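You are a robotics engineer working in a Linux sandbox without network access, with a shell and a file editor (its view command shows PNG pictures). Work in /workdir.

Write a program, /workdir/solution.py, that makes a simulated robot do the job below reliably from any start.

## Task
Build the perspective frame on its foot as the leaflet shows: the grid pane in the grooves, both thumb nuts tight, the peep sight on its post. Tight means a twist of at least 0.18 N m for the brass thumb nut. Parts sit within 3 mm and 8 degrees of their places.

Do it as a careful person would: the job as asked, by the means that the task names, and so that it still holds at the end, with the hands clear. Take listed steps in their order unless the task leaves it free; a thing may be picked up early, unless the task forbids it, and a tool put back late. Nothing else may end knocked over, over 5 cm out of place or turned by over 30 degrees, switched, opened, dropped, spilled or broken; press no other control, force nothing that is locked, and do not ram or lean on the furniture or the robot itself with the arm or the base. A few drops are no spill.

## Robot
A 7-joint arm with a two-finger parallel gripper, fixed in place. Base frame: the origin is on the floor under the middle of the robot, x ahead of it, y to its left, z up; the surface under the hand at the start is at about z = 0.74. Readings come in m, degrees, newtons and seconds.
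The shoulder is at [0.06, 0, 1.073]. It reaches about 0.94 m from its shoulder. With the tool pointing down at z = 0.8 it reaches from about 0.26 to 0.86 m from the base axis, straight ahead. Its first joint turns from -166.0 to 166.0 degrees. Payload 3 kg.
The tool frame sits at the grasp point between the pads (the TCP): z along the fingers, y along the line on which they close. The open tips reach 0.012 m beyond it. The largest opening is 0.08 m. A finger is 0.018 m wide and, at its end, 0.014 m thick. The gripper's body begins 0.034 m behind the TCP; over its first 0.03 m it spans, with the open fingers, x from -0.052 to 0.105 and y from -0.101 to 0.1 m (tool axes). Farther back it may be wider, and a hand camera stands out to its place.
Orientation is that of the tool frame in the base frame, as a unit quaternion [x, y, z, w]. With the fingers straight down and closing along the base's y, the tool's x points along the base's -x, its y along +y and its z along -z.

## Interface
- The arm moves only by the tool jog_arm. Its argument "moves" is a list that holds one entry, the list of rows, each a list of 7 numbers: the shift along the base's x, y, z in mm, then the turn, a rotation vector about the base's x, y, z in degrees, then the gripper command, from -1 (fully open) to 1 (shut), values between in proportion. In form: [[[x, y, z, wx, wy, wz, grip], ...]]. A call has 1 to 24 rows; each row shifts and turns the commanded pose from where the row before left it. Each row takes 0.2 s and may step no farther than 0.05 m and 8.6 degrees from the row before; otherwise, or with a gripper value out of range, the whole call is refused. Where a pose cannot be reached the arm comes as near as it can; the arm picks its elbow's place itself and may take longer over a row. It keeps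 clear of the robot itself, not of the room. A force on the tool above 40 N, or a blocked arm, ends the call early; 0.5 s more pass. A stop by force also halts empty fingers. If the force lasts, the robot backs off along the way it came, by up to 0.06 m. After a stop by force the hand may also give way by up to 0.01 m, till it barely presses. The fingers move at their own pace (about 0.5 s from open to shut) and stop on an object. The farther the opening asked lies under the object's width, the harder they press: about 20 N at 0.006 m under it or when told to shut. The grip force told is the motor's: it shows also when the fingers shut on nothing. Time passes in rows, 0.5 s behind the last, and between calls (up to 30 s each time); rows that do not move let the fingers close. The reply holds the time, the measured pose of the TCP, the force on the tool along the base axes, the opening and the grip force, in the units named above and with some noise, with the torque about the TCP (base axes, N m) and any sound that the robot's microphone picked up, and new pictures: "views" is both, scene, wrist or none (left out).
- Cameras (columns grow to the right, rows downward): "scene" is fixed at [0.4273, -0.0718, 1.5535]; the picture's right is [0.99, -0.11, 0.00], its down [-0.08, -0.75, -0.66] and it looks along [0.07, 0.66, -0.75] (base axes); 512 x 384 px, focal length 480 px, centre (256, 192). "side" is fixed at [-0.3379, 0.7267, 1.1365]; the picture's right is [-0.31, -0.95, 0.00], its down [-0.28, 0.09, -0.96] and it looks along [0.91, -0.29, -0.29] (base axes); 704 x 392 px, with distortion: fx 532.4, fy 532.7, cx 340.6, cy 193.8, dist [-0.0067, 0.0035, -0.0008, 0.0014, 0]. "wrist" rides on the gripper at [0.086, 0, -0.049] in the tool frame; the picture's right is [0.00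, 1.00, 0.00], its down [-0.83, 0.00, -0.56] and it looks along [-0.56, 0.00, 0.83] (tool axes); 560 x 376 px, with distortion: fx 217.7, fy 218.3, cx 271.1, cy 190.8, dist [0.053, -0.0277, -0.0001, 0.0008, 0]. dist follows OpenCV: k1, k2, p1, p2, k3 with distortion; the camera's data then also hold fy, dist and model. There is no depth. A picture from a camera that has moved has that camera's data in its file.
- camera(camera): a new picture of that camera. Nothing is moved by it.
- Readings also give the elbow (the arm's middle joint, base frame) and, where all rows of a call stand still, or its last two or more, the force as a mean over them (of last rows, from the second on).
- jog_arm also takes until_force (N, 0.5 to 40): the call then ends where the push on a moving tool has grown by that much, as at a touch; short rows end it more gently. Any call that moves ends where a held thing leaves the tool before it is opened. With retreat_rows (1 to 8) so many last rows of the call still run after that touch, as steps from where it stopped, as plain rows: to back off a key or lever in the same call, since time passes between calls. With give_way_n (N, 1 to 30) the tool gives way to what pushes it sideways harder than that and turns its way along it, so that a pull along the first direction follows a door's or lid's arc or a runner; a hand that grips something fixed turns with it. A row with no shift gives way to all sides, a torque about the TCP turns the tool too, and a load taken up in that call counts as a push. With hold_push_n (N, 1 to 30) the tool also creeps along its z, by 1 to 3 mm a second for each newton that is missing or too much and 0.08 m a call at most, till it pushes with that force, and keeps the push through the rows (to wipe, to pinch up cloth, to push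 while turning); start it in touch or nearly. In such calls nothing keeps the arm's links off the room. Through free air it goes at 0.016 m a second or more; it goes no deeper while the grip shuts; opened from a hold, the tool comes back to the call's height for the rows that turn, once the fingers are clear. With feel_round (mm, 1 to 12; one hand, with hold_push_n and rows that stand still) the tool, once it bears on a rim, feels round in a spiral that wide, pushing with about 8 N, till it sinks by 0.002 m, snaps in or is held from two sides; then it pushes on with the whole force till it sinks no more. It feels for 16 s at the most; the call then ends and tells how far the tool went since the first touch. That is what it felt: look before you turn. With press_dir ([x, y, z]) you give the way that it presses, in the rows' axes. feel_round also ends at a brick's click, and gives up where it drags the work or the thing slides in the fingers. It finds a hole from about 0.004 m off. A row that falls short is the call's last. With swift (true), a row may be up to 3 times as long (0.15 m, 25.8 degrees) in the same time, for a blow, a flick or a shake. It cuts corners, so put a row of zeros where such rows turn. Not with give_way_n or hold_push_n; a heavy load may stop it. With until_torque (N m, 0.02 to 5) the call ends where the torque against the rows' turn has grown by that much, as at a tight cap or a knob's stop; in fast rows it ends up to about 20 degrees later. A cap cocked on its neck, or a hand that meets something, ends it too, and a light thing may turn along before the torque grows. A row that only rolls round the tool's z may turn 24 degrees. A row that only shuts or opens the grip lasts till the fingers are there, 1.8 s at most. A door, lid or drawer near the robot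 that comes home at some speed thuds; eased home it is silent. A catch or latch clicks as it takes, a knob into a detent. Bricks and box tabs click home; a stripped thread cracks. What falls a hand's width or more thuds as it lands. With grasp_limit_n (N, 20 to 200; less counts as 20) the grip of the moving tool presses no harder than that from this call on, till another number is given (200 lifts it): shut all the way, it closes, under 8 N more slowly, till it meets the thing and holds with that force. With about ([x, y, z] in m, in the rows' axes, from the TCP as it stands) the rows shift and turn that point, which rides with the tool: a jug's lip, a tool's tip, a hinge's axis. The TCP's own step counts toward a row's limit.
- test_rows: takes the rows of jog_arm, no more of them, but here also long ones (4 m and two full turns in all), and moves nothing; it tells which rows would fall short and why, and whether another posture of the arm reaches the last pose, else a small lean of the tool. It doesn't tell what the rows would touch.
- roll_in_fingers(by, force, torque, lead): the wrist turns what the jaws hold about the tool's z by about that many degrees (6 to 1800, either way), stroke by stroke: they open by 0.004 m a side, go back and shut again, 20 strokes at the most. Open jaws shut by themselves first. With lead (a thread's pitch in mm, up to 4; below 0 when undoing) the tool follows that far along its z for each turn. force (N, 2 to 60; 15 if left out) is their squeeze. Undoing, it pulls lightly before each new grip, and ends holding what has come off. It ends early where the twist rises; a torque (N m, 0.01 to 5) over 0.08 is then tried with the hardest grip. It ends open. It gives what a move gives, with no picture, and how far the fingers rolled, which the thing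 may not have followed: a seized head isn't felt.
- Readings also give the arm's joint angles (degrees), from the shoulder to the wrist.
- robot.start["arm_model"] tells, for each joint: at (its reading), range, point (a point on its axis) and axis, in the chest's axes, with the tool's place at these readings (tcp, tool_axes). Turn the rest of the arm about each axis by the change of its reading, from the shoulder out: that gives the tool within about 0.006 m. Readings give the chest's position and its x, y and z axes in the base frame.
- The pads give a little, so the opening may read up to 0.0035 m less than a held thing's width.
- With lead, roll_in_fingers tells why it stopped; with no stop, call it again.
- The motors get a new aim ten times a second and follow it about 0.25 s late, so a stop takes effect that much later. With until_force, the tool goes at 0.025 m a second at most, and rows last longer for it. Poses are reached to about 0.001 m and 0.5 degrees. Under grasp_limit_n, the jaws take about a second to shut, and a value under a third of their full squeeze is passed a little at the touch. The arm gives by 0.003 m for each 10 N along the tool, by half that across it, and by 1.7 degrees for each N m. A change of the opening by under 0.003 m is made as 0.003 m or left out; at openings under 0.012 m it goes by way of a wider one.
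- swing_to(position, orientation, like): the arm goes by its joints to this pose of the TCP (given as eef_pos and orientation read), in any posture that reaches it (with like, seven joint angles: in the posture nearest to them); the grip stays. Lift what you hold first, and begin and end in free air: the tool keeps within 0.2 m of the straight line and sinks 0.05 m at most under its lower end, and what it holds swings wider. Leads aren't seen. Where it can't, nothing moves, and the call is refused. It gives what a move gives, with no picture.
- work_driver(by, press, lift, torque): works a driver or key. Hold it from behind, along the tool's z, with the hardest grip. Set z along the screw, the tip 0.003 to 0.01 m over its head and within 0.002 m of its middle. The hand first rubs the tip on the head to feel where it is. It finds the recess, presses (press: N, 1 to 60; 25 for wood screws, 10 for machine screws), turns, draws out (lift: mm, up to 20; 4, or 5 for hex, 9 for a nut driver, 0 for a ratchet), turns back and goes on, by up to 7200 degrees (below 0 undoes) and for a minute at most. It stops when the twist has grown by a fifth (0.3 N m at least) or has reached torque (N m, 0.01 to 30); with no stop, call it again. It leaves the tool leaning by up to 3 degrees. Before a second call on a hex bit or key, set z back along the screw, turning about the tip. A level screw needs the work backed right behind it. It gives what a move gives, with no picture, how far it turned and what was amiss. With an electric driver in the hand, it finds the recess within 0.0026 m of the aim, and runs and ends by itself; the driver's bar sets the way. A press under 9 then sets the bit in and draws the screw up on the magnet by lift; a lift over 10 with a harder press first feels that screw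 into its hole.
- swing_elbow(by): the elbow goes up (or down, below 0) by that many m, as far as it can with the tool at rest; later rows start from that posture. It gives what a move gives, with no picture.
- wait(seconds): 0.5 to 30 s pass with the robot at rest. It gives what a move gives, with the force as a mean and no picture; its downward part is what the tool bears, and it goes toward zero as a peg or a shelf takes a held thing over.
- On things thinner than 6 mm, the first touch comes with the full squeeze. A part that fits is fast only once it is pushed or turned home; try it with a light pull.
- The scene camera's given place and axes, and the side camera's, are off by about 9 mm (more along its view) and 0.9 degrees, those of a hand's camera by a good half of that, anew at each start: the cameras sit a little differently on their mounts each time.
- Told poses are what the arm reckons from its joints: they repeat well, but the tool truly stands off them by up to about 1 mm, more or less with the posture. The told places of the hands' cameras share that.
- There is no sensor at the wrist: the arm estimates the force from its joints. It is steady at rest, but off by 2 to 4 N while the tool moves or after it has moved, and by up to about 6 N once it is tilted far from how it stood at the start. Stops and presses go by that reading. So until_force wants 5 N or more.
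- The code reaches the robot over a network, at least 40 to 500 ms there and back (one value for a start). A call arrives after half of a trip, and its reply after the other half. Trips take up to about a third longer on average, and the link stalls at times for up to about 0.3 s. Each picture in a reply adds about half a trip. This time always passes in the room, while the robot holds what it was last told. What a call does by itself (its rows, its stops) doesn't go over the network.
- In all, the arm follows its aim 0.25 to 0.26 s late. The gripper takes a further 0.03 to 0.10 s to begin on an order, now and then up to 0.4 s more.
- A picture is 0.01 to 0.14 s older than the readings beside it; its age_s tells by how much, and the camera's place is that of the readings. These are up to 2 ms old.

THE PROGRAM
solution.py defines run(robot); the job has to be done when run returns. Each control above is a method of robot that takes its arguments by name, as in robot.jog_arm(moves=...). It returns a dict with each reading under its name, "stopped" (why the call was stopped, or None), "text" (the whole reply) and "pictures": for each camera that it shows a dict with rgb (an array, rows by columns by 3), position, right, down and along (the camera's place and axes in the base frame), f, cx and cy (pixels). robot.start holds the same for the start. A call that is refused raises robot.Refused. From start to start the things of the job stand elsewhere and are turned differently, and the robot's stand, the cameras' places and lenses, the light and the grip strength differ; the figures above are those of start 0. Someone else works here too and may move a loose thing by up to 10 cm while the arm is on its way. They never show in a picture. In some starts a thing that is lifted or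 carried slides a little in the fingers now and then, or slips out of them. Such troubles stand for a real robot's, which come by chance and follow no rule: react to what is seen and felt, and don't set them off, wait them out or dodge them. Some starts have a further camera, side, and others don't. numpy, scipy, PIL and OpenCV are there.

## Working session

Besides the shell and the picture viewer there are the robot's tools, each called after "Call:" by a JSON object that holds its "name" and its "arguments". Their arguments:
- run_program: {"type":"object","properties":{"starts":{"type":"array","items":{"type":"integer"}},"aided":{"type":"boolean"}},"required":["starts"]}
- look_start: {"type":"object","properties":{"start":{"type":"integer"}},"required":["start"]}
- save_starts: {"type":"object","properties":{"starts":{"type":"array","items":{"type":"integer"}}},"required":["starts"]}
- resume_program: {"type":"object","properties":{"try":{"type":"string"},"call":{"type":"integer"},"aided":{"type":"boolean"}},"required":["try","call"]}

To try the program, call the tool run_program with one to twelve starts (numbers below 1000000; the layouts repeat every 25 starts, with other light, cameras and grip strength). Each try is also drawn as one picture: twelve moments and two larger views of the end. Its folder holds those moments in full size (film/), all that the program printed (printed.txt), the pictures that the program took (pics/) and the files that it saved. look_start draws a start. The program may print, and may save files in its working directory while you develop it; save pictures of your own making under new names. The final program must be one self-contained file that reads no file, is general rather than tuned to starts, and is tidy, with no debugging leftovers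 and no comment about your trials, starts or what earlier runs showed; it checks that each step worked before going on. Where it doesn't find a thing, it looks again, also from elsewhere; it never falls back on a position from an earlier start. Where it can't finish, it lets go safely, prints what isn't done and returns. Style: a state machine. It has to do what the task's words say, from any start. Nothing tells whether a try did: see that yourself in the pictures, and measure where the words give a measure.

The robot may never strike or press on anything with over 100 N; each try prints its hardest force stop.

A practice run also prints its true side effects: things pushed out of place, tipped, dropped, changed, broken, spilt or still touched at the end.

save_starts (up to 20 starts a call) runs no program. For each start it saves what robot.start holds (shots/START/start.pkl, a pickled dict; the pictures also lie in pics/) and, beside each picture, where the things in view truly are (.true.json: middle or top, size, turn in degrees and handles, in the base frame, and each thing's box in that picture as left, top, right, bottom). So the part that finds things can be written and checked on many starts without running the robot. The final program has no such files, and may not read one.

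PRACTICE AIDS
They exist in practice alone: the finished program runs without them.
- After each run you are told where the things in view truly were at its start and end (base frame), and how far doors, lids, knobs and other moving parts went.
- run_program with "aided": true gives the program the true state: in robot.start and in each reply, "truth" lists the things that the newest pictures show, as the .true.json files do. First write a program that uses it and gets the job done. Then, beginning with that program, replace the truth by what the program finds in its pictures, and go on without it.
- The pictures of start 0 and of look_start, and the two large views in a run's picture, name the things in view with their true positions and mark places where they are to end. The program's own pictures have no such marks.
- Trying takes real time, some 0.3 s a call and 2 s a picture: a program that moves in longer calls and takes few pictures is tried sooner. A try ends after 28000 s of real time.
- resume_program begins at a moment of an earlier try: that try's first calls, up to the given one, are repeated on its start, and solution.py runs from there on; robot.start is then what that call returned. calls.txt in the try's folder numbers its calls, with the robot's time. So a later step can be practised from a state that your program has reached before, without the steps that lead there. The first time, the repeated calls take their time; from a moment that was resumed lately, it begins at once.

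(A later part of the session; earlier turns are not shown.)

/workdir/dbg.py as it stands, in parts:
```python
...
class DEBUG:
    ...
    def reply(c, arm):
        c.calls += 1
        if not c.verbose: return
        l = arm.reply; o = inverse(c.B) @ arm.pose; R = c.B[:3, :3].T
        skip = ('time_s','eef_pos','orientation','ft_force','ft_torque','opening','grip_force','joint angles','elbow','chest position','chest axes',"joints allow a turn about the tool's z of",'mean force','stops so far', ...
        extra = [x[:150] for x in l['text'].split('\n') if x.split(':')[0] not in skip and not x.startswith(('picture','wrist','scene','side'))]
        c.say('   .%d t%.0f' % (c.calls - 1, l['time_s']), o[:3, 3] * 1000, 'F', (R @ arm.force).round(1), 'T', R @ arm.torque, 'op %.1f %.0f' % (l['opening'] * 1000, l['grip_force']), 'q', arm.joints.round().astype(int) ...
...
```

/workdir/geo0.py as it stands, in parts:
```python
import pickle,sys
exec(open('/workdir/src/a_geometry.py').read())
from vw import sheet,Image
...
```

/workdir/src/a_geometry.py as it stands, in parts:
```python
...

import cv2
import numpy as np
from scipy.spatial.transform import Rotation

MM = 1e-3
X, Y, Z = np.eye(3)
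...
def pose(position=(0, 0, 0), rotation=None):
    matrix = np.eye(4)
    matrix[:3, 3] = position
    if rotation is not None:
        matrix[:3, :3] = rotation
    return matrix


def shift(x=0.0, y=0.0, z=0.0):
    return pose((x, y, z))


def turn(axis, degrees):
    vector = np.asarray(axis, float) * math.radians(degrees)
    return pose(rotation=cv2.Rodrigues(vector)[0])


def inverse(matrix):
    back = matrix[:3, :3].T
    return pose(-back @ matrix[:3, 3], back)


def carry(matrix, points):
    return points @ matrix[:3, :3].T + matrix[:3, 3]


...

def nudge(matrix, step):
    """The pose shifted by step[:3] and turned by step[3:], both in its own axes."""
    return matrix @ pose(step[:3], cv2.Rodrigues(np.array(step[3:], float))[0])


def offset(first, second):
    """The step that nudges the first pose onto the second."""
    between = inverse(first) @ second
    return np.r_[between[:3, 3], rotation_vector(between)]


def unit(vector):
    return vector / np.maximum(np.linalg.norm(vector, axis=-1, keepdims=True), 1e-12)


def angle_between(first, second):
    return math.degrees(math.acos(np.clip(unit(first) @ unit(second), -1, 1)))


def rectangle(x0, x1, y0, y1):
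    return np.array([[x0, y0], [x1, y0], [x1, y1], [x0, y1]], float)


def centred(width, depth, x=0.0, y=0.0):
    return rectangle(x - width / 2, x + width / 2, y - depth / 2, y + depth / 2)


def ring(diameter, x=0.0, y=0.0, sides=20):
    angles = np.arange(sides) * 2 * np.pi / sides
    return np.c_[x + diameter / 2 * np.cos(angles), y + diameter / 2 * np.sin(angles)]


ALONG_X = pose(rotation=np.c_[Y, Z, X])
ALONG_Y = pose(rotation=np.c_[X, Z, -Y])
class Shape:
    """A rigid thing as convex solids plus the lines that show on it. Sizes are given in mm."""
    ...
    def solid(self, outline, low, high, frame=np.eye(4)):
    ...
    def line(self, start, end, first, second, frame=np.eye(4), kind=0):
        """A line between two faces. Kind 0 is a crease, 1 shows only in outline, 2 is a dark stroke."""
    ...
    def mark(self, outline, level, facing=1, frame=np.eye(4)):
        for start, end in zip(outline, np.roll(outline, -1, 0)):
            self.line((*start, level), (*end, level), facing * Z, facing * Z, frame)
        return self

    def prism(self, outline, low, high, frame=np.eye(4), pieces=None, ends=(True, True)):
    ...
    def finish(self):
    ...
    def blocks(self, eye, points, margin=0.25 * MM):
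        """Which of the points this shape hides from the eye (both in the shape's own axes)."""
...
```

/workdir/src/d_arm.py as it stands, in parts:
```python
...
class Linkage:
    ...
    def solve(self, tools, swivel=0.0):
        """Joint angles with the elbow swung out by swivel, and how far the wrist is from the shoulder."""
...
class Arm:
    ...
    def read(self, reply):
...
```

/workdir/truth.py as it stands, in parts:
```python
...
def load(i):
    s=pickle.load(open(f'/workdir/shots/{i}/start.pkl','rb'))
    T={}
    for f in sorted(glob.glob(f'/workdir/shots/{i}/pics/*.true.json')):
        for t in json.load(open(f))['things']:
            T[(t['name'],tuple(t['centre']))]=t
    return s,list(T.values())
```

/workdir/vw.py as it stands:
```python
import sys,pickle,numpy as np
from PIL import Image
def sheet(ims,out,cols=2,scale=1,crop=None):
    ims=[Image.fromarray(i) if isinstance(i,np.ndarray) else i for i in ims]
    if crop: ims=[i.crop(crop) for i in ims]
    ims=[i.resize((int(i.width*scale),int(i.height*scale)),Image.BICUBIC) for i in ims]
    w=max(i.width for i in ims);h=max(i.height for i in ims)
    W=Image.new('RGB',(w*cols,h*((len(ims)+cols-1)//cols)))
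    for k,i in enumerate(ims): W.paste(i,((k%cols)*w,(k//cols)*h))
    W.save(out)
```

View /workdir/v/a.png

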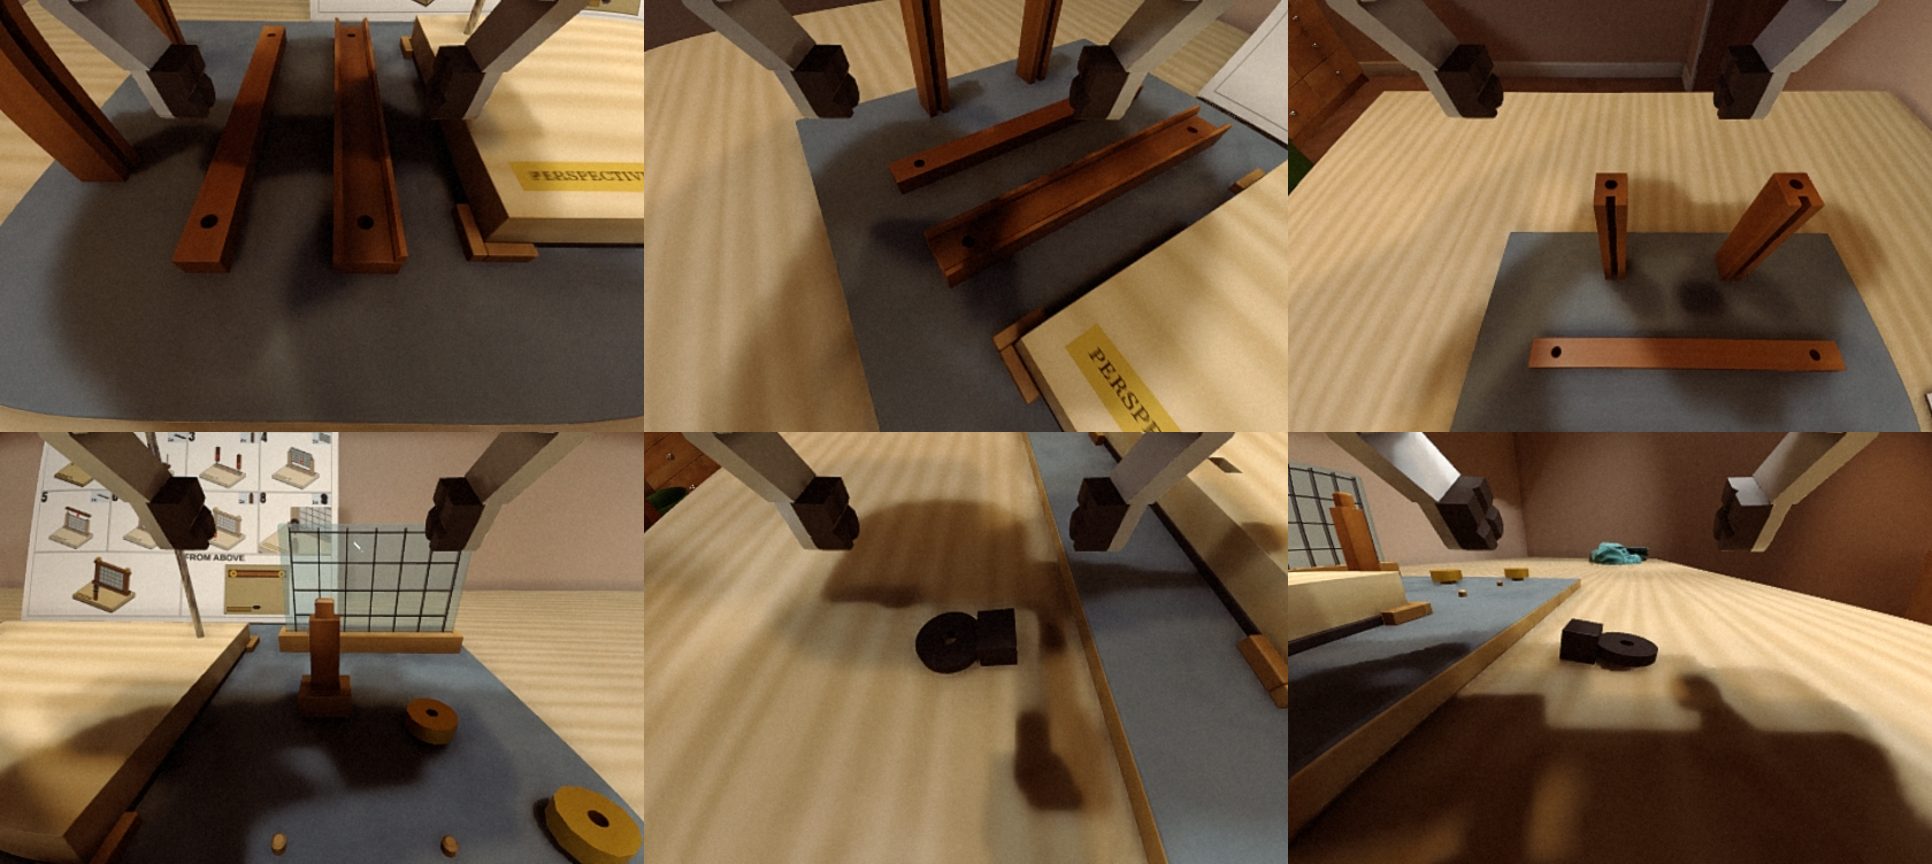

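```bash
cd /workdir && python3 - <<'E'
s=open('src/a_geometry.py').read()
s=s.replace('''import cv2
import numpy as np
from scipy.spatial.transform import Rotation
''','''import cv2
import numpy as np
from scipy.spatial import cKDTree
from scipy.spatial.transform import Rotation
''')
s=s.replace('''def nudge(matrix, step):''','''def tilt(rotation):
    """How far the z axis of a pose leans from the vertical, in degrees."""
    return angle_between(rotation[:3, 2], Z)


def nudge(matrix, step):''')
s+='''
    def holds(self, points, margin=0.0):
        """Which of the points (in the shape's own axes) lie inside it, or within the margin of it."""
        inside = np.zeros(len(points), bool)
        for normals, reach in self.solids:
            inside |= (points @ normals.T - reach).max(1) < margin
        return inside

    def skin(self, spacing, depth=0.0):
        """Points spread over the surface, moved inward by depth."""
        found = []
        for (normals, reach), corners in zip(self.solids, self.corners):
            low, high = corners.min(0) + depth, corners.max(0) - depth
            steps = [np.linspace(a, b, max(2, math.ceil((b - a) / spacing) + 1)) for a, b in zip(low, high)]
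            grid = np.stack(np.meshgrid(*steps), -1).reshape(-1, 3)
            beyond = grid @ normals.T - reach + depth
            outmost = beyond.max(1)
            near = np.abs(outmost) < spacing / 2
            grid = grid[near] - normals[beyond[near].argmax(1)] * outmost[near, None]
            found.append(grid[(grid @ normals.T - reach + depth).max(1) < 0.3 * MM])
        return np.vstack(found)
'''
open('src/a_geometry.py','w').write(s)
E
cat > src/b_models.py <<'E'


# --------------------------------------------------------------------------------------
# The kit. Board axes: x along its length, y away from the robot, z up from the table (mm)
# --------------------------------------------------------------------------------------
TABLE_HEIGHT = 0.74
BOARD_SIZE = (680, 310)
BOARD_TOP = 12
FOOT_SIZE = (240, 190)
FOOT_TOP = 36
ROD_X, ROD_Y, ROD_TOP = 90, 60, 178
MORTISE_Y, MORTISE_DEPTH = -68, 12
SILL_FLOOR = 11
STILE_HEIGHT = 110
STILE_BORE = -2.5
RAIL_HEIGHT = 12
POST_SHOULDER = 61
HALF_TURN = turn(Z, 180)


def spot(x, y, z, heading=0.0):
    return shift(x * MM, y * MM, z * MM) @ turn(Z, heading)


def board_shape():
    shape = Shape(10).prism(centred(*BOARD_SIZE), 0, BOARD_TOP)
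    shape.solid(centred(176, 22, 240, 90), BOARD_TOP, 30).solid(centred(34, 26, 200, 0), BOARD_TOP, 28.5)
    for x, y in itertools.product((1, -1), repeat=2):
        shape.solid(centred(30, 8, x * 113, y * 99.5), BOARD_TOP, 21)
        shape.solid(centred(8, 30, x * 124.5, y * 88), BOARD_TOP, 21)
    for x in (183, 247):
        shape.solid(ring(6, x, -86, 8), BOARD_TOP, 17)
    for y in (-50, 50):
        shape.solid(ring(6, -305, y, 8), BOARD_TOP, 48)
    return shape.finish()


def foot_shape():
    shape = Shape(4).prism(centred(*FOOT_SIZE), 16, FOOT_TOP, ends=(False, True))
    shape.mark(centred(18.8, 10.8, 0, MORTISE_Y), FOOT_TOP).mark(rectangle(-110, -20, -83, -67), FOOT_TOP)
    for side in (1, -1):
        shape.prism(ring(6, side * ROD_X, ROD_Y, 16), FOOT_TOP, ROD_TOP, ends=(False, False))
    return shape.finish()


def room_shape():
    """The leaflet, leaning back behind the board, and the wall behind it."""
    leaflet = np.array([[174, 0], [330, 0], [330, 272], [318, 272]], float)
    return Shape().solid(leaflet, -215, 215, ALONG_X).solid(rectangle(-700, 700, 330, 500), 0, 900).finish()


def sill_shape():
    section = np.array([[-13.4, 0], [13.4, 0], [13.4, 18], [11, 18], [11, SILL_FLOOR],
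                        [-11, SILL_FLOOR], [-11, 18], [-13.4, 18]])
    pieces = [rectangle(-13.4, 13.4, 0, SILL_FLOOR), rectangle(-13.4, -11, 0, 18), rectangle(11, 13.4, 0, 18)]
    shape = Shape(2.5).prism(section, -108, 108, ALONG_X, pieces)
    for side in (1, -1):
        shape.mark(ring(7, side * ROD_X, 0, 12), SILL_FLOOR).mark(ring(7, side * ROD_X, 0, 12), 0, -1)
    return shape.finish()


def rail_shape():
    shape = Shape(2.5).prism(centred(216, 18), 0, RAIL_HEIGHT)
    for side in (1, -1):
        shape.mark(ring(7, side * ROD_X, 0, 12), RAIL_HEIGHT).mark(ring(7, side * ROD_X, 0, 12), 0, -1)
    return shape.finish()


def stile_shape():
    section = np.array([[-11.5, -9], [11.5, -9], [11.5, -2.5], [5.5, -2.5], [5.5, 2.5], [11.5, 2.5],
                        [11.5, 9], [-11.5, 9]])
    pieces = [rectangle(-11.5, 5.5, -9, 9), rectangle(0, 11.5, -9, -2.5), rectangle(0, 11.5, 2.5, 9)]
    bore = ring(7, STILE_BORE, 0, 12)
    return Shape().prism(section, 0, STILE_HEIGHT, pieces=pieces).mark(bore, STILE_HEIGHT).mark(bore, 0, -1).finish()


def pane_shape():
    shape = Shape(3).prism(centred(163, 3.6), 0, 109)
    for face in (1, -1):
        for x in range(-72, 73, 24):
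            shape.line((x, face * 1.8, 6.5), (x, face * 1.8, 102.5), face * Y, face * Y, kind=2)
        for z in np.arange(6.5, 103, 24):
            shape.line((-72, face * 1.8, z), (72, face * 1.8, z), face * Y, face * Y, kind=2)
    return shape.finish()


def nut_shape():
    hole = ring(6.6, sides=12)
    return Shape().prism(ring(28, sides=14), 0, 14).mark(hole, 14).mark(hole, 0, -1).finish()


def post_shape():
    return Shape().prism(centred(18, 10), 0, POST_SHOULDER).prism(centred(11, 6), POST_SHOULDER, 70.5).finish()


def sight_shape():
    shape = Shape(1.5).prism(centred(20, 14), 0, 16).prism(ring(30, 0, 29, 28), -2.5, 2.5, ALONG_Y)
    for face in (1, -1):
        shape.mark(ring(7, 0, 29, 12), face * 2.5, face, ALONG_Y)
    return shape.finish()


class Kind:
    """What is known of one sort of part.

    rests: the turns that lay it on one of its steady sides. twins: the turns that leave it unchanged.
    grips: for the jaws, (closing axis, width, points to close on), in mm.
    """

    def __init__(self, name, shape, colour, rests, twins, grips):
        self.name, self.shape, self.colour, self.grips = name, shape, colour, grips
        self.rests = [np.eye(4)] + [turn(axis, degrees) for axis, degrees in rests]
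        middle = pose(shape.middle)
        self.twins = [np.eye(4)] + [middle @ turn(axis, 180) @ inverse(middle) for axis in twins]


ON_ANY_SIDE = [(X, 90), (X, -90), (Y, 90), (Y, -90)]
ALONG_A_BAR = (0, 26, -26, 50, -50, 72, -72)
SILL = Kind("sill", sill_shape(), "wood", [(X, 90), (X, 180)], [Z],
            [(Y, 26.8, [(x, 0, 11) for x in ALONG_A_BAR]), (Z, 18, [(x, 0, 9) for x in ALONG_A_BAR])])
RAIL = Kind("head rail", rail_shape(), "wood", [(X, 90)], [X, Y, Z],
            [(axis, width, [(x, 0, 6) for x in ALONG_A_BAR]) for axis, width in ((Y, 18), (Z, 12))])
STILE = Kind("stile", stile_shape(), "wood", ON_ANY_SIDE, [X],
             [(axis, width, [(0, 0, z) for z in (98, 80, 55, 30, 12)]) for axis, width in ((X, 23), (Y, 18))])
PANE = Kind("grid pane", pane_shape(), "grid", [(X, 90)], [X, Y, Z],
            [(Y, 3.6, [(x, 0, z) for x in (0, 25, -25, 50, -50, 68, -68) for z in (99, 10)])])
NUT = Kind("thumb nut", nut_shape(), "brass", [(X, 45), (X, 90)], [X], [(Y, 27.3, [(0, 0, 7)])])
POST = Kind("post", post_shape(), "wood", ON_ANY_SIDE, [Z],
            [(axis, width, [(0, 0, z) for z in (51, 38)]) for axis, width in ((X, 18), (Y, 10))])
SIGHT = Kind("peep sight", sight_shape(), "black", [(X, 99), (Y, 80), (Y, 90), (Y, 100)], [Z],
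             [(Y, 14, [(0, 0, 10)]), (Y, 5, [(0, 0, 30)]), (X, 20, [(0, 0, 7), (0, 0, 4)]), (X, 30, [(0, 0, 29)])])
BOARD, FOOT, ROOM = board_shape(), foot_shape(), room_shape()
HOLDERS = {STILE: [spot(-302.5, 50, BOARD_TOP), spot(-302.5, -50, BOARD_TOP)],
           PANE: [spot(240, 90, 16)], POST: [spot(200, 0, 16)]}


# --------------------------------------------------------------------------------------
# The hand, in tool axes
# --------------------------------------------------------------------------------------
CAMERA_TILT = math.radians(34.2)
CAMERA_MOUNT = pose((0.0858, 0, -0.0484), np.c_[Y, [-math.cos(CAMERA_TILT), 0, -math.sin(CAMERA_TILT)],
                                                [-math.sin(CAMERA_TILT), 0, math.cos(CAMERA_TILT)]])
POINTING_DOWN = pose(rotation=np.diag([-1.0, 1.0, -1.0]))


def palm_shape():
    body = np.array([[-32, -126], [32, -126], [32, -90], [21, -34], [-21, -34], [-32, -90]], float)
    shape = Shape().solid(body, -103, 103, ALONG_Y).solid(rectangle(-52, -20, -18, 18), -86, -44)
    shape.solid(centred(27, 27), -23, 4, CAMERA_MOUNT)
    shape.solid(np.array([[20, -100], [26, -110], [90, -68], [84, -58]], float), -6, 6, ALONG_Y)
    shape.solid(ring(96, sides=12), -265, -105).solid(rectangle(-38, 38, -92, 0), -160, -105)
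    return shape.finish()


def finger_shape(opening, spare=0.0):
    """Both fingers at this opening (m), made thicker all round by spare (mm)."""
    shape = Shape()
    inner = opening / 2 / MM - spare
    for side in (np.eye(4), HALF_TURN):
        shape.solid(rectangle(-9 - spare, 9 + spare, inner, inner + 14 + 2 * spare), -9, 12 + spare, side)
        shank = np.array([[inner + 7, -40], [inner + 27 + 2 * spare, -40], [inner + 27 + 2 * spare, -28],
                          [inner + 16 + 2 * spare, -7], [inner + 3, -7]])
        shape.solid(shank, -10.5 - spare, 10.5 + spare, side @ ALONG_X)
    return shape.finish()


PALM = palm_shape()
E
cat > src/c_vision.py <<'E'


# --------------------------------------------------------------------------------------
# Seeing: a known shape is laid over a picture and moved until its lines meet the edges there
# --------------------------------------------------------------------------------------
class Picture:
    """A picture with its camera. A wrist picture also knows the tool pose and the fingers in it."""

    LENS_RADIUS = 1.12

    def __init__(self, data, arm=None, mount=None):
        self.rgb = data["rgb"]
        self.height, self.width = self.rgb.shape[:2]
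        self.focal = np.array([data["f"], data.get("fy", data["f"])])
        self.centre = np.array([data["cx"], data["cy"]])
        self.bend = np.array(data.get("dist", np.zeros(5)), float)
        self.tone = cv2.GaussianBlur((255 * (self.rgb / 255.0) ** 1.5).astype(np.float32), (0, 0), 0.6)
        axes = Rotation.from_matrix(np.c_[data["right"], data["down"], data["along"]]).as_matrix()
        self.camera = pose(data["position"], axes)
        self.screens = []
        self.colours = {}
        if arm is not None:
            self.tool = pose(arm.pose[:3, 3], axes @ CAMERA_MOUNT[:3, :3].T)
            self.camera = self.tool @ mount
            self.screens = [(finger_shape(arm.opening, 1.5), self.tool)]

    def project(self, points):
        """The pixels of points in the base frame, and which of them the picture covers."""
        local = (points - self.camera[:3, 3]) @ self.camera[:3, :3]
        depth = np.maximum(local[..., 2], 1e-3)
        x, y = local[..., 0] / depth, local[..., 1] / depth
        square = np.minimum(x * x + y * y, 2.5)
        k1, k2, p1, p2, k3 = self.bend
        scale = 1 + square * (k1 + square * (k2 + square * k3))
        pixels = np.stack([x * scale + 2 * p1 * x * y + p2 * (square + 2 * x * x),
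                           y * scale + 2 * p2 * x * y + p1 * (square + 2 * y * y)], -1) * self.focal + self.centre
        covered = (depth > 0.02) & (square < self.LENS_RADIUS ** 2) & (pixels[..., 0] > 3) & (pixels[..., 1] > 3)
        return pixels, covered & (pixels[..., 0] < self.width - 4) & (pixels[..., 1] < self.height - 4)

    def sample(self, image, points):
        """The values of an image at points in the base frame; zero where it does not cover them."""
        pixels, covered = self.project(points)
        pixels = (pixels * covered[..., None] + 0.5).astype(int)
        values = image[pixels[..., 1], pixels[..., 0]]
        values[~covered] = 0
        return values

    def edges(self, pixels, normals, reach, strokes):
        """How far along each normal the nearest clear edge (or dark stroke) lies, and its contrast."""
        steps = np.arange(-reach - 1.5, reach + 1.6, 0.5)
        profile = 0
        for aside in (-1, 0, 1):
            spots = (pixels + aside * normals[:, ::-1] * [-1, 1])[:, None] + steps[:, None] * normals[:, None]
            profile = profile + cv2.remap(self.tone, spots.astype(np.float32), None, cv2.INTER_CUBIC,
                                          borderMode=cv2.BORDER_REPLICATE) / 3
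        profile = profile / (profile.mean((1, 2), keepdims=True) + 20)
        contrast = np.linalg.norm(profile[:, 2:] - profile[:, :-2], axis=2)
        if strokes.any():
            grey = profile[strokes].mean(2)
            before, after = grey[:, :-6], grey[:, 6:]
            trough = np.maximum(0, (before + after) / 2 - grey[:, 3:-3] - 0.25 * np.abs(before - after))
            contrast[strokes] = np.pad(trough, ((0, 0), (2, 2)), "edge")
        steps, middle = steps[2:-2], contrast[:, 1:-1]
        peaks = (middle >= contrast[:, :-2]) & (middle > contrast[:, 2:])
        merit = peaks * np.minimum(middle, 0.25) * np.exp(-0.5 * (steps / (0.6 * reach)) ** 2)
        rows, best = np.arange(len(pixels)), merit.argmax(1)
        left, peak, right = (contrast[rows, best + k] for k in range(3))
        between = np.clip(0.5 * (left - right) / np.minimum(left - 2 * peak + right, -1e-9), -0.5, 0.5)
        return steps[best] + 0.5 * between, peak * (merit[rows, best] > 0)


class Outline:
    """The points on a shape's lines that one picture can show, with the shape at a given place."""

    def __init__(self, picture, shape, place, screens):
        self.picture, self.shape = picture, shape
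        eye = picture.camera[:3, 3]
        to_eye = carry(inverse(place), eye) - shape.points
        first, second = (np.sum(to_eye * face, 1) > 0 for face in (shape.first, shape.second))
        points = carry(place, shape.points)
        pixels, covered = picture.project(points)
        shown = np.flatnonzero(covered & np.where(shape.kinds == 1, first != second, first | second))
        for screen, where in [(shape, place)] + picture.screens + screens:
            back = inverse(where)
            shown = shown[~screen.blocks(carry(back, eye), carry(back, points[shown]))]
        self.shown = shown
        _, pixels, self.normals, length = self.lay(place)
        self.share = np.minimum(1, length * shape.spacing * MM / 3) * np.where(self.crowded(pixels), 0.15, 1)
        outward = (shape.first + shape.second)[shown] @ place[:3, :3].T
        side = np.sum((picture.project(points[shown] + 1e-4 * outward)[0] - pixels) * self.normals, 1)
        self.rim = np.sign(side) * (first != second)[shown]

    def crowded(self, pixels):
        """Points with another line so close beside them that the two edges run together."""
        crowded = np.zeros(len(pixels), bool)
        if len(pixels):
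            one, other = cKDTree(pixels).query_pairs(4.0, output_type="ndarray").T
            gap = np.abs(np.sum((pixels[one] - pixels[other]) * self.normals[one], 1))
            alike = np.abs(np.sum(self.normals[one] * self.normals[other], 1)) > 0.97
            close = alike & (gap > 0.5) & (gap < 2.2)
            crowded[one[close]] = crowded[other[close]] = True
        return crowded

    def lay(self, place):
        points = carry(place, self.shape.points[self.shown])
        pixels = self.picture.project(points)[0]
        along = self.picture.project(points + 1e-4 * self.shape.tangents[self.shown] @ place[:3, :3].T)[0] - pixels
        return points, pixels, unit(along)[:, ::-1] * [-1, 1], np.linalg.norm(along, axis=1) / 1e-4

    def measure(self, place, reach):
        """Finds the edges; keeps their misses (pixels), weights and slopes (pixels for each metre)."""
        self.points, pixels, normals, _ = self.lay(place)
        self.miss, contrast = self.picture.edges(pixels, normals, reach, self.shape.kinds[self.shown] == 2)
        self.slope = np.stack([np.sum((self.picture.project(self.points + 1e-6 * axis)[0] - pixels) * normals, 1)
                               for axis in (X, Y, Z)], 1) / 1e-6
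        clear = np.clip((contrast - 0.05) / 0.12, 0, 1)
        self.weight = 4 * self.share * clear / (1 + (self.miss / max(0.45, reach / 3)) ** 2) ** 2
        self.met = clear * np.exp(-0.5 * (self.miss / 0.7) ** 2)

    def motion(self, frame):
        """How the lines move in the picture for a nudge of the frame that carries the shape."""
        turning = np.cross(self.points - frame[:3, 3], self.slope)
        return np.c_[self.slope @ frame[:3, :3], turning @ frame[:3, :3]]


def spread(across, up, lean, twist):
    """Standard deviations of a pose: mm across and along z, degrees of lean and of twist about z."""
    return np.r_[np.array([across, across, up]) * MM, np.radians([lean, lean, twist])]


class Fit:
    """A shape fitted to pictures, starting from a guess that may be off by doubt along the frame's axes.

    support is the part of its outline that lies on edges, evidence the amount of line that does.
    """

    def __init__(self, pictures, shape, guess, doubt, screens, reaches=(4, 3, 2, 1.5, 1.5), frame=None):
        origin = pose(carry(guess, shape.middle)) if frame is None else frame
        frame, self.place = origin, guess
        self.support = self.evidence = self.amount = 0.0
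        for turn_number, reach in enumerate(reaches):
            if turn_number % 3 == 0:
                outlines = [Outline(picture, shape, self.place, screens) for picture in pictures]
                outlines = [outline for outline in outlines if len(outline.shown) > 5]
                if not outlines:
                    return
            normal = np.diag(np.r_[doubt, 0.2] ** -2.0)
            pull = -normal @ np.r_[offset(origin, frame), 0]
            for outline in outlines:
                outline.measure(self.place, reach)
                slopes = np.c_[outline.motion(frame), outline.rim]
                normal += slopes.T @ (slopes * outline.weight[:, None])
                pull += slopes.T @ (outline.weight * outline.miss)
            frame = nudge(frame, np.linalg.solve(normal, pull)[:6])
            self.place = frame @ inverse(origin) @ guess
        share, met, rim, strokes = (np.concatenate(values) for values in zip(
            *[(o.share, o.met, o.rim, shape.kinds[o.shown] == 2) for o in outlines]))
        telling = share * np.where((rim != 0) | strokes, 1, 0.3)
        self.amount = telling.sum()
        self.evidence = telling @ met
        self.support = self.evidence / (self.amount + 2)


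def calibrate(pictures, board):
    """Fits the camera's seat on the hand, the board and the foot to pictures from several sides."""
    places = [board, board]
    mount, slips = CAMERA_MOUNT, np.zeros((len(pictures), 6))
    doubts = np.r_[[8 * MM] * 3, [0.02] * 3, spread(20, 2, 0.02, 3), spread(20, 2, 0.02, 3),
                   np.tile(spread(0.35, 0.35, 0.06, 0.06), len(pictures))]
    for reach in (10, 10, 7, 7, 5, 4, 3, 2, 2, 1.5, 1.5):
        normal = np.diag(doubts ** -2.0)
        pull = -normal @ np.r_[offset(CAMERA_MOUNT, mount), offset(board, places[0]), offset(board, places[1]), slips.ravel()]
        tie = np.diag(spread(1, 0.1, 0.02, 0.5) ** -2.0)
        normal[6:18, 6:18] += np.block([[tie, -tie], [-tie, tie]])
        pull[6:18] += np.outer([1, -1], tie @ offset(*places)).ravel()
        met = amount = 0
        for number, picture in enumerate(pictures):
            tool = nudge(picture.tool, slips[number])
            picture.camera = tool @ mount
            for index, shape in enumerate((BOARD, FOOT)):
                outline = Outline(picture, shape, places[index], [((FOOT, BOARD)[index], places[1 - index])])
                if len(outline.shown) < 5:
                    continue
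                outline.measure(places[index], reach)
                slopes = np.zeros((len(outline.shown), len(doubts)))
                slopes[:, :6] = -outline.motion(picture.camera)
                slopes[:, 6 + 6 * index:12 + 6 * index] = outline.motion(places[index])
                slopes[:, 18 + 6 * number:24 + 6 * number] = -outline.motion(tool)
                normal += slopes.T @ (slopes * outline.weight[:, None])
                pull += slopes.T @ (outline.weight * outline.miss)
                met, amount = met + outline.share @ outline.met, amount + outline.share.sum()
        step = np.linalg.solve(normal, pull).reshape(-1, 6)
        mount, slips = nudge(mount, step[0]), slips + step[3:]
        places = [nudge(place, change) for place, change in zip(places, step[1:3])]
    for picture, slip in zip(pictures, slips):
        picture.camera = nudge(picture.tool, slip) @ mount
    DEBUG.slips = slips  # DEBUG
    return mount, places[0], places[1], met / max(amount, 1)


def find_board(pictures, shoulder):
    """A rough place for the board: a blue-grey oblong with the pale foot on it, or None."""
    cell = 5 * MM
    xs, ys = np.meshgrid(np.arange(-1.1, 1.1, cell), np.arange(-1.1, 1.1, cell))
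    ground = np.stack([xs, ys, np.full(xs.shape, TABLE_HEIGHT + BOARD_TOP * MM)], -1)
    votes = np.zeros(xs.shape, np.float32)
    for picture in pictures:
        colour = cv2.GaussianBlur(picture.rgb.astype(np.float32), (0, 0), 1) + 8
        blueness = np.log(colour[..., 2] / colour[..., 0])
        usual = np.median(blueness[colour[..., 1] > np.median(colour[..., 1])])
        votes += picture.sample(np.clip((blueness - usual - 0.3) / 0.12, -1, 1), ground) / len(pictures)
    xs, ys = np.meshgrid(*[np.arange(-80, 81) * cell / MM] * 2)
    best, found = 0.3, None
    for heading in np.arange(0, 180, 1.5):
        x, y = np.abs(np.tensordot(turn(Z, -heading)[:2, :2], [xs, ys], 1))
        inside = (x < BOARD_SIZE[0] / 2) & (y < BOARD_SIZE[1] / 2)
        around = (x < BOARD_SIZE[0] / 2 + 20) & (y < BOARD_SIZE[1] / 2 + 20) & ~inside
        inside &= (x > FOOT_SIZE[0] / 2 + 15) | (y > FOOT_SIZE[1] / 2 + 15)
        pattern = (inside / inside.sum() - around / around.sum()).astype(np.float32) / 2
        _, merit, _, (column, row) = cv2.minMaxLoc(cv2.filter2D(votes, -1, pattern))
        if merit > best:
            best, found = merit, shift(*ground[row, column, :2], TABLE_HEIGHT) @ turn(Z, heading)
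    DEBUG.merit = best  # DEBUG
    if found is not None and found[:3, 1] @ (found[:3, 3] - shoulder) < 0:
        found = found @ HALF_TURN
    return found
E
cat > off.py <<'E'
import pickle,glob,time,os,sys,types
for f in sorted(glob.glob('/workdir/src/*.py')):
    exec(compile(open(f).read(),f,'exec'))
    if f.endswith('a_geometry.py'): exec(open('/workdir/dbg.py').read())
DEBUG.out=sys.stdout
from vw import sheet,Image
def fake(r): return types.SimpleNamespace(pose=pose(r['eef_pos'],Rotation.from_quat(r['orientation']).as_matrix()),opening=r['opening'])
def pic(r,mount=CAMERA_MOUNT): return Picture(r['pictures']['wrist'],fake(r),mount)
def surveys(): return sorted(glob.glob('/workdir/runs/00[89]_*/log.pkl'))
def draw(p,things,scale=2,gam=0.7,flip=True,crop=None):
    im=cv2.resize((255*(p.rgb/255.)**gam).astype(np.uint8),None,fx=scale,fy=scale,interpolation=cv2.INTER_CUBIC)
    for s,T in things:
        o=Outline(p,s,T,[t for t in things if t[1] is not T or t[0] is not s])
        if not len(o.shown): continue
        for u,sh in zip((o.lay(T)[1]+0.5)*scale-0.5,o.share): cv2.circle(im,(int(round(u[0]*16)),int(round(u[1]*16))),10,(0,255,0) if sh>0.16 else (255,0,255),-1,cv2.LINE_AA,4)
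    if crop is not None:
        c=p.project(np.array(crop[0]))[0]*scale; r=int(crop[1]*scale); im=cv2.getRectSubPix(im,(2*r,2*r),(float(np.clip(round(c[0]),0,im.shape[1]-1)),float(np.clip(round(c[1]),0,im.shape[0]-1))))
    return im[::-1,::-1].copy() if flip else im
E
cat > t5.py <<'E'
from off import *
out={}
for f in surveys():
    L=pickle.load(open(f,'rb')); st=L[0][1]; B=L[1][1]
    t0=time.time(); b=find_board([Picture(st['pictures'][k]) for k in st['pictures'] if k!='wrist'],np.array([.06,0,1.07])); t1=time.time()
    e=offset(B,b); m1=DEBUG.merit
    P=[pic(r) for n,r in L if n=='view']
    b=find_board(P,np.array([.06,0,1.07])); e2=offset(B,b); t2=time.time()
    M,bo,fo,s=calibrate(P,b); out[f]=(M,bo,fo,[p.camera for p in P])
    print(f[-11:-8],'%.2f %.2f'%(m1,DEBUG.merit),(e[:2]*1000).round(),np.degrees(e[5]).round(1),(e2[:2]*1000).round(),np.degrees(e2[5]).round(1),'sup %.2f'%s,(offset(CAMERA_MOUNT,M)*1000).round(1),(offset(B,bo)*1000).round(1)[[0,1,2,5]],(offset(bo,fo)*1000).round(2)[[0,1,5]],DEBUG.slips.std(0)*1000,'%.1f %.1f %.1f'%(t1-t0,t2-t1,time.time()-t2))
pickle.dump(out,open('cal.pkl','wb'))
E
python3 t5.py
```

```text
Traceback (most recent call last):
  File "/workdir/t5.py", line 8, in <module>
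    b=find_board(P,np.array([.06,0,1.07])); e2=offset(B,b); t2=time.time()
                                               ~~~~~~^^^^^
  File "/workdir/src/a_geometry.py", line 58, in offset
    between = inverse(first) @ second
              ~~~~~~~~~~~~~~~^~~~~~~~
ValueError: matmul: Input operand 1 does not have enough dimensions (has 0, gufunc core with signature (n?,k),(k,m?)->(n?,m?) requires 1)
```

```bash
cd /workdir && cat > t6.py <<'E'
from off import *
ims=[]
for f in surveys()[:24:4]:
    L=pickle.load(open(f,'rb')); st=L[0][1]; B=L[1][1]
    for p in [Picture(st['pictures']['scene'])]+[pic(L[k][1]) for k in (3,6,9)]:
        c=cv2.GaussianBlur(p.rgb.astype(np.float32),(0,0),1)+8
        bl=np.log(c[...,2]/c[...,0]); us=np.median(bl[c[...,1]>np.median(c[...,1])])
        pts=carry(B,np.array([[x,y,12] for x in range(-330,330,10) for y in (-140,-120,120,140)])*MM)
        v=p.sample(bl,pts); v=v[v!=0]; print(round(float(us),2),np.percentile(v-us,[20,50,80]))
        ims.append(np.clip((bl-us)*255+64,0,255).astype(np.uint8))
sheet(ims[:12],'v/a.png',4,0.6)
E
python3 t6.py
```

```text
-0.36 [0.33 0.38 0.43]
-0.49 [0.12 0.33 0.46]
-0.43 [0.23 0.35 0.39]
-0.42 [0.3  0.37 0.41]
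-0.48 [0.29 0.39 0.47]
-0.58 [-0.02  0.23  0.48]
-0.53 [0.19 0.33 0.41]
-0.53 [0.29 0.37 0.43]
-0.54 [0.1  0.36 0.45]
-0.59 [0.01 0.27 0.48]
-0.52 [0.24 0.33 0.4 ]
-0.51 [0.21 0.36 0.4 ]
-0.47 [-0.17 -0.01  0.28]
-0.6 [0.02 0.34 0.49]
-0.53 [0.2  0.32 0.39]
-0.51 [0.19 0.35 0.39]
-0.41 [-0.03  0.3   0.42]
-0.59 [0.06 0.22 0.43]
-0.55 [0.29 0.35 0.42]
-0.54 [0.21 0.36 0.44]
-0.45 [0.38 0.41 0.45]
-0.56 [0.07 0.29 0.47]
-0.52 [0.28 0.36 0.4 ]
-0.51 [0.22 0.38 0.43]
```

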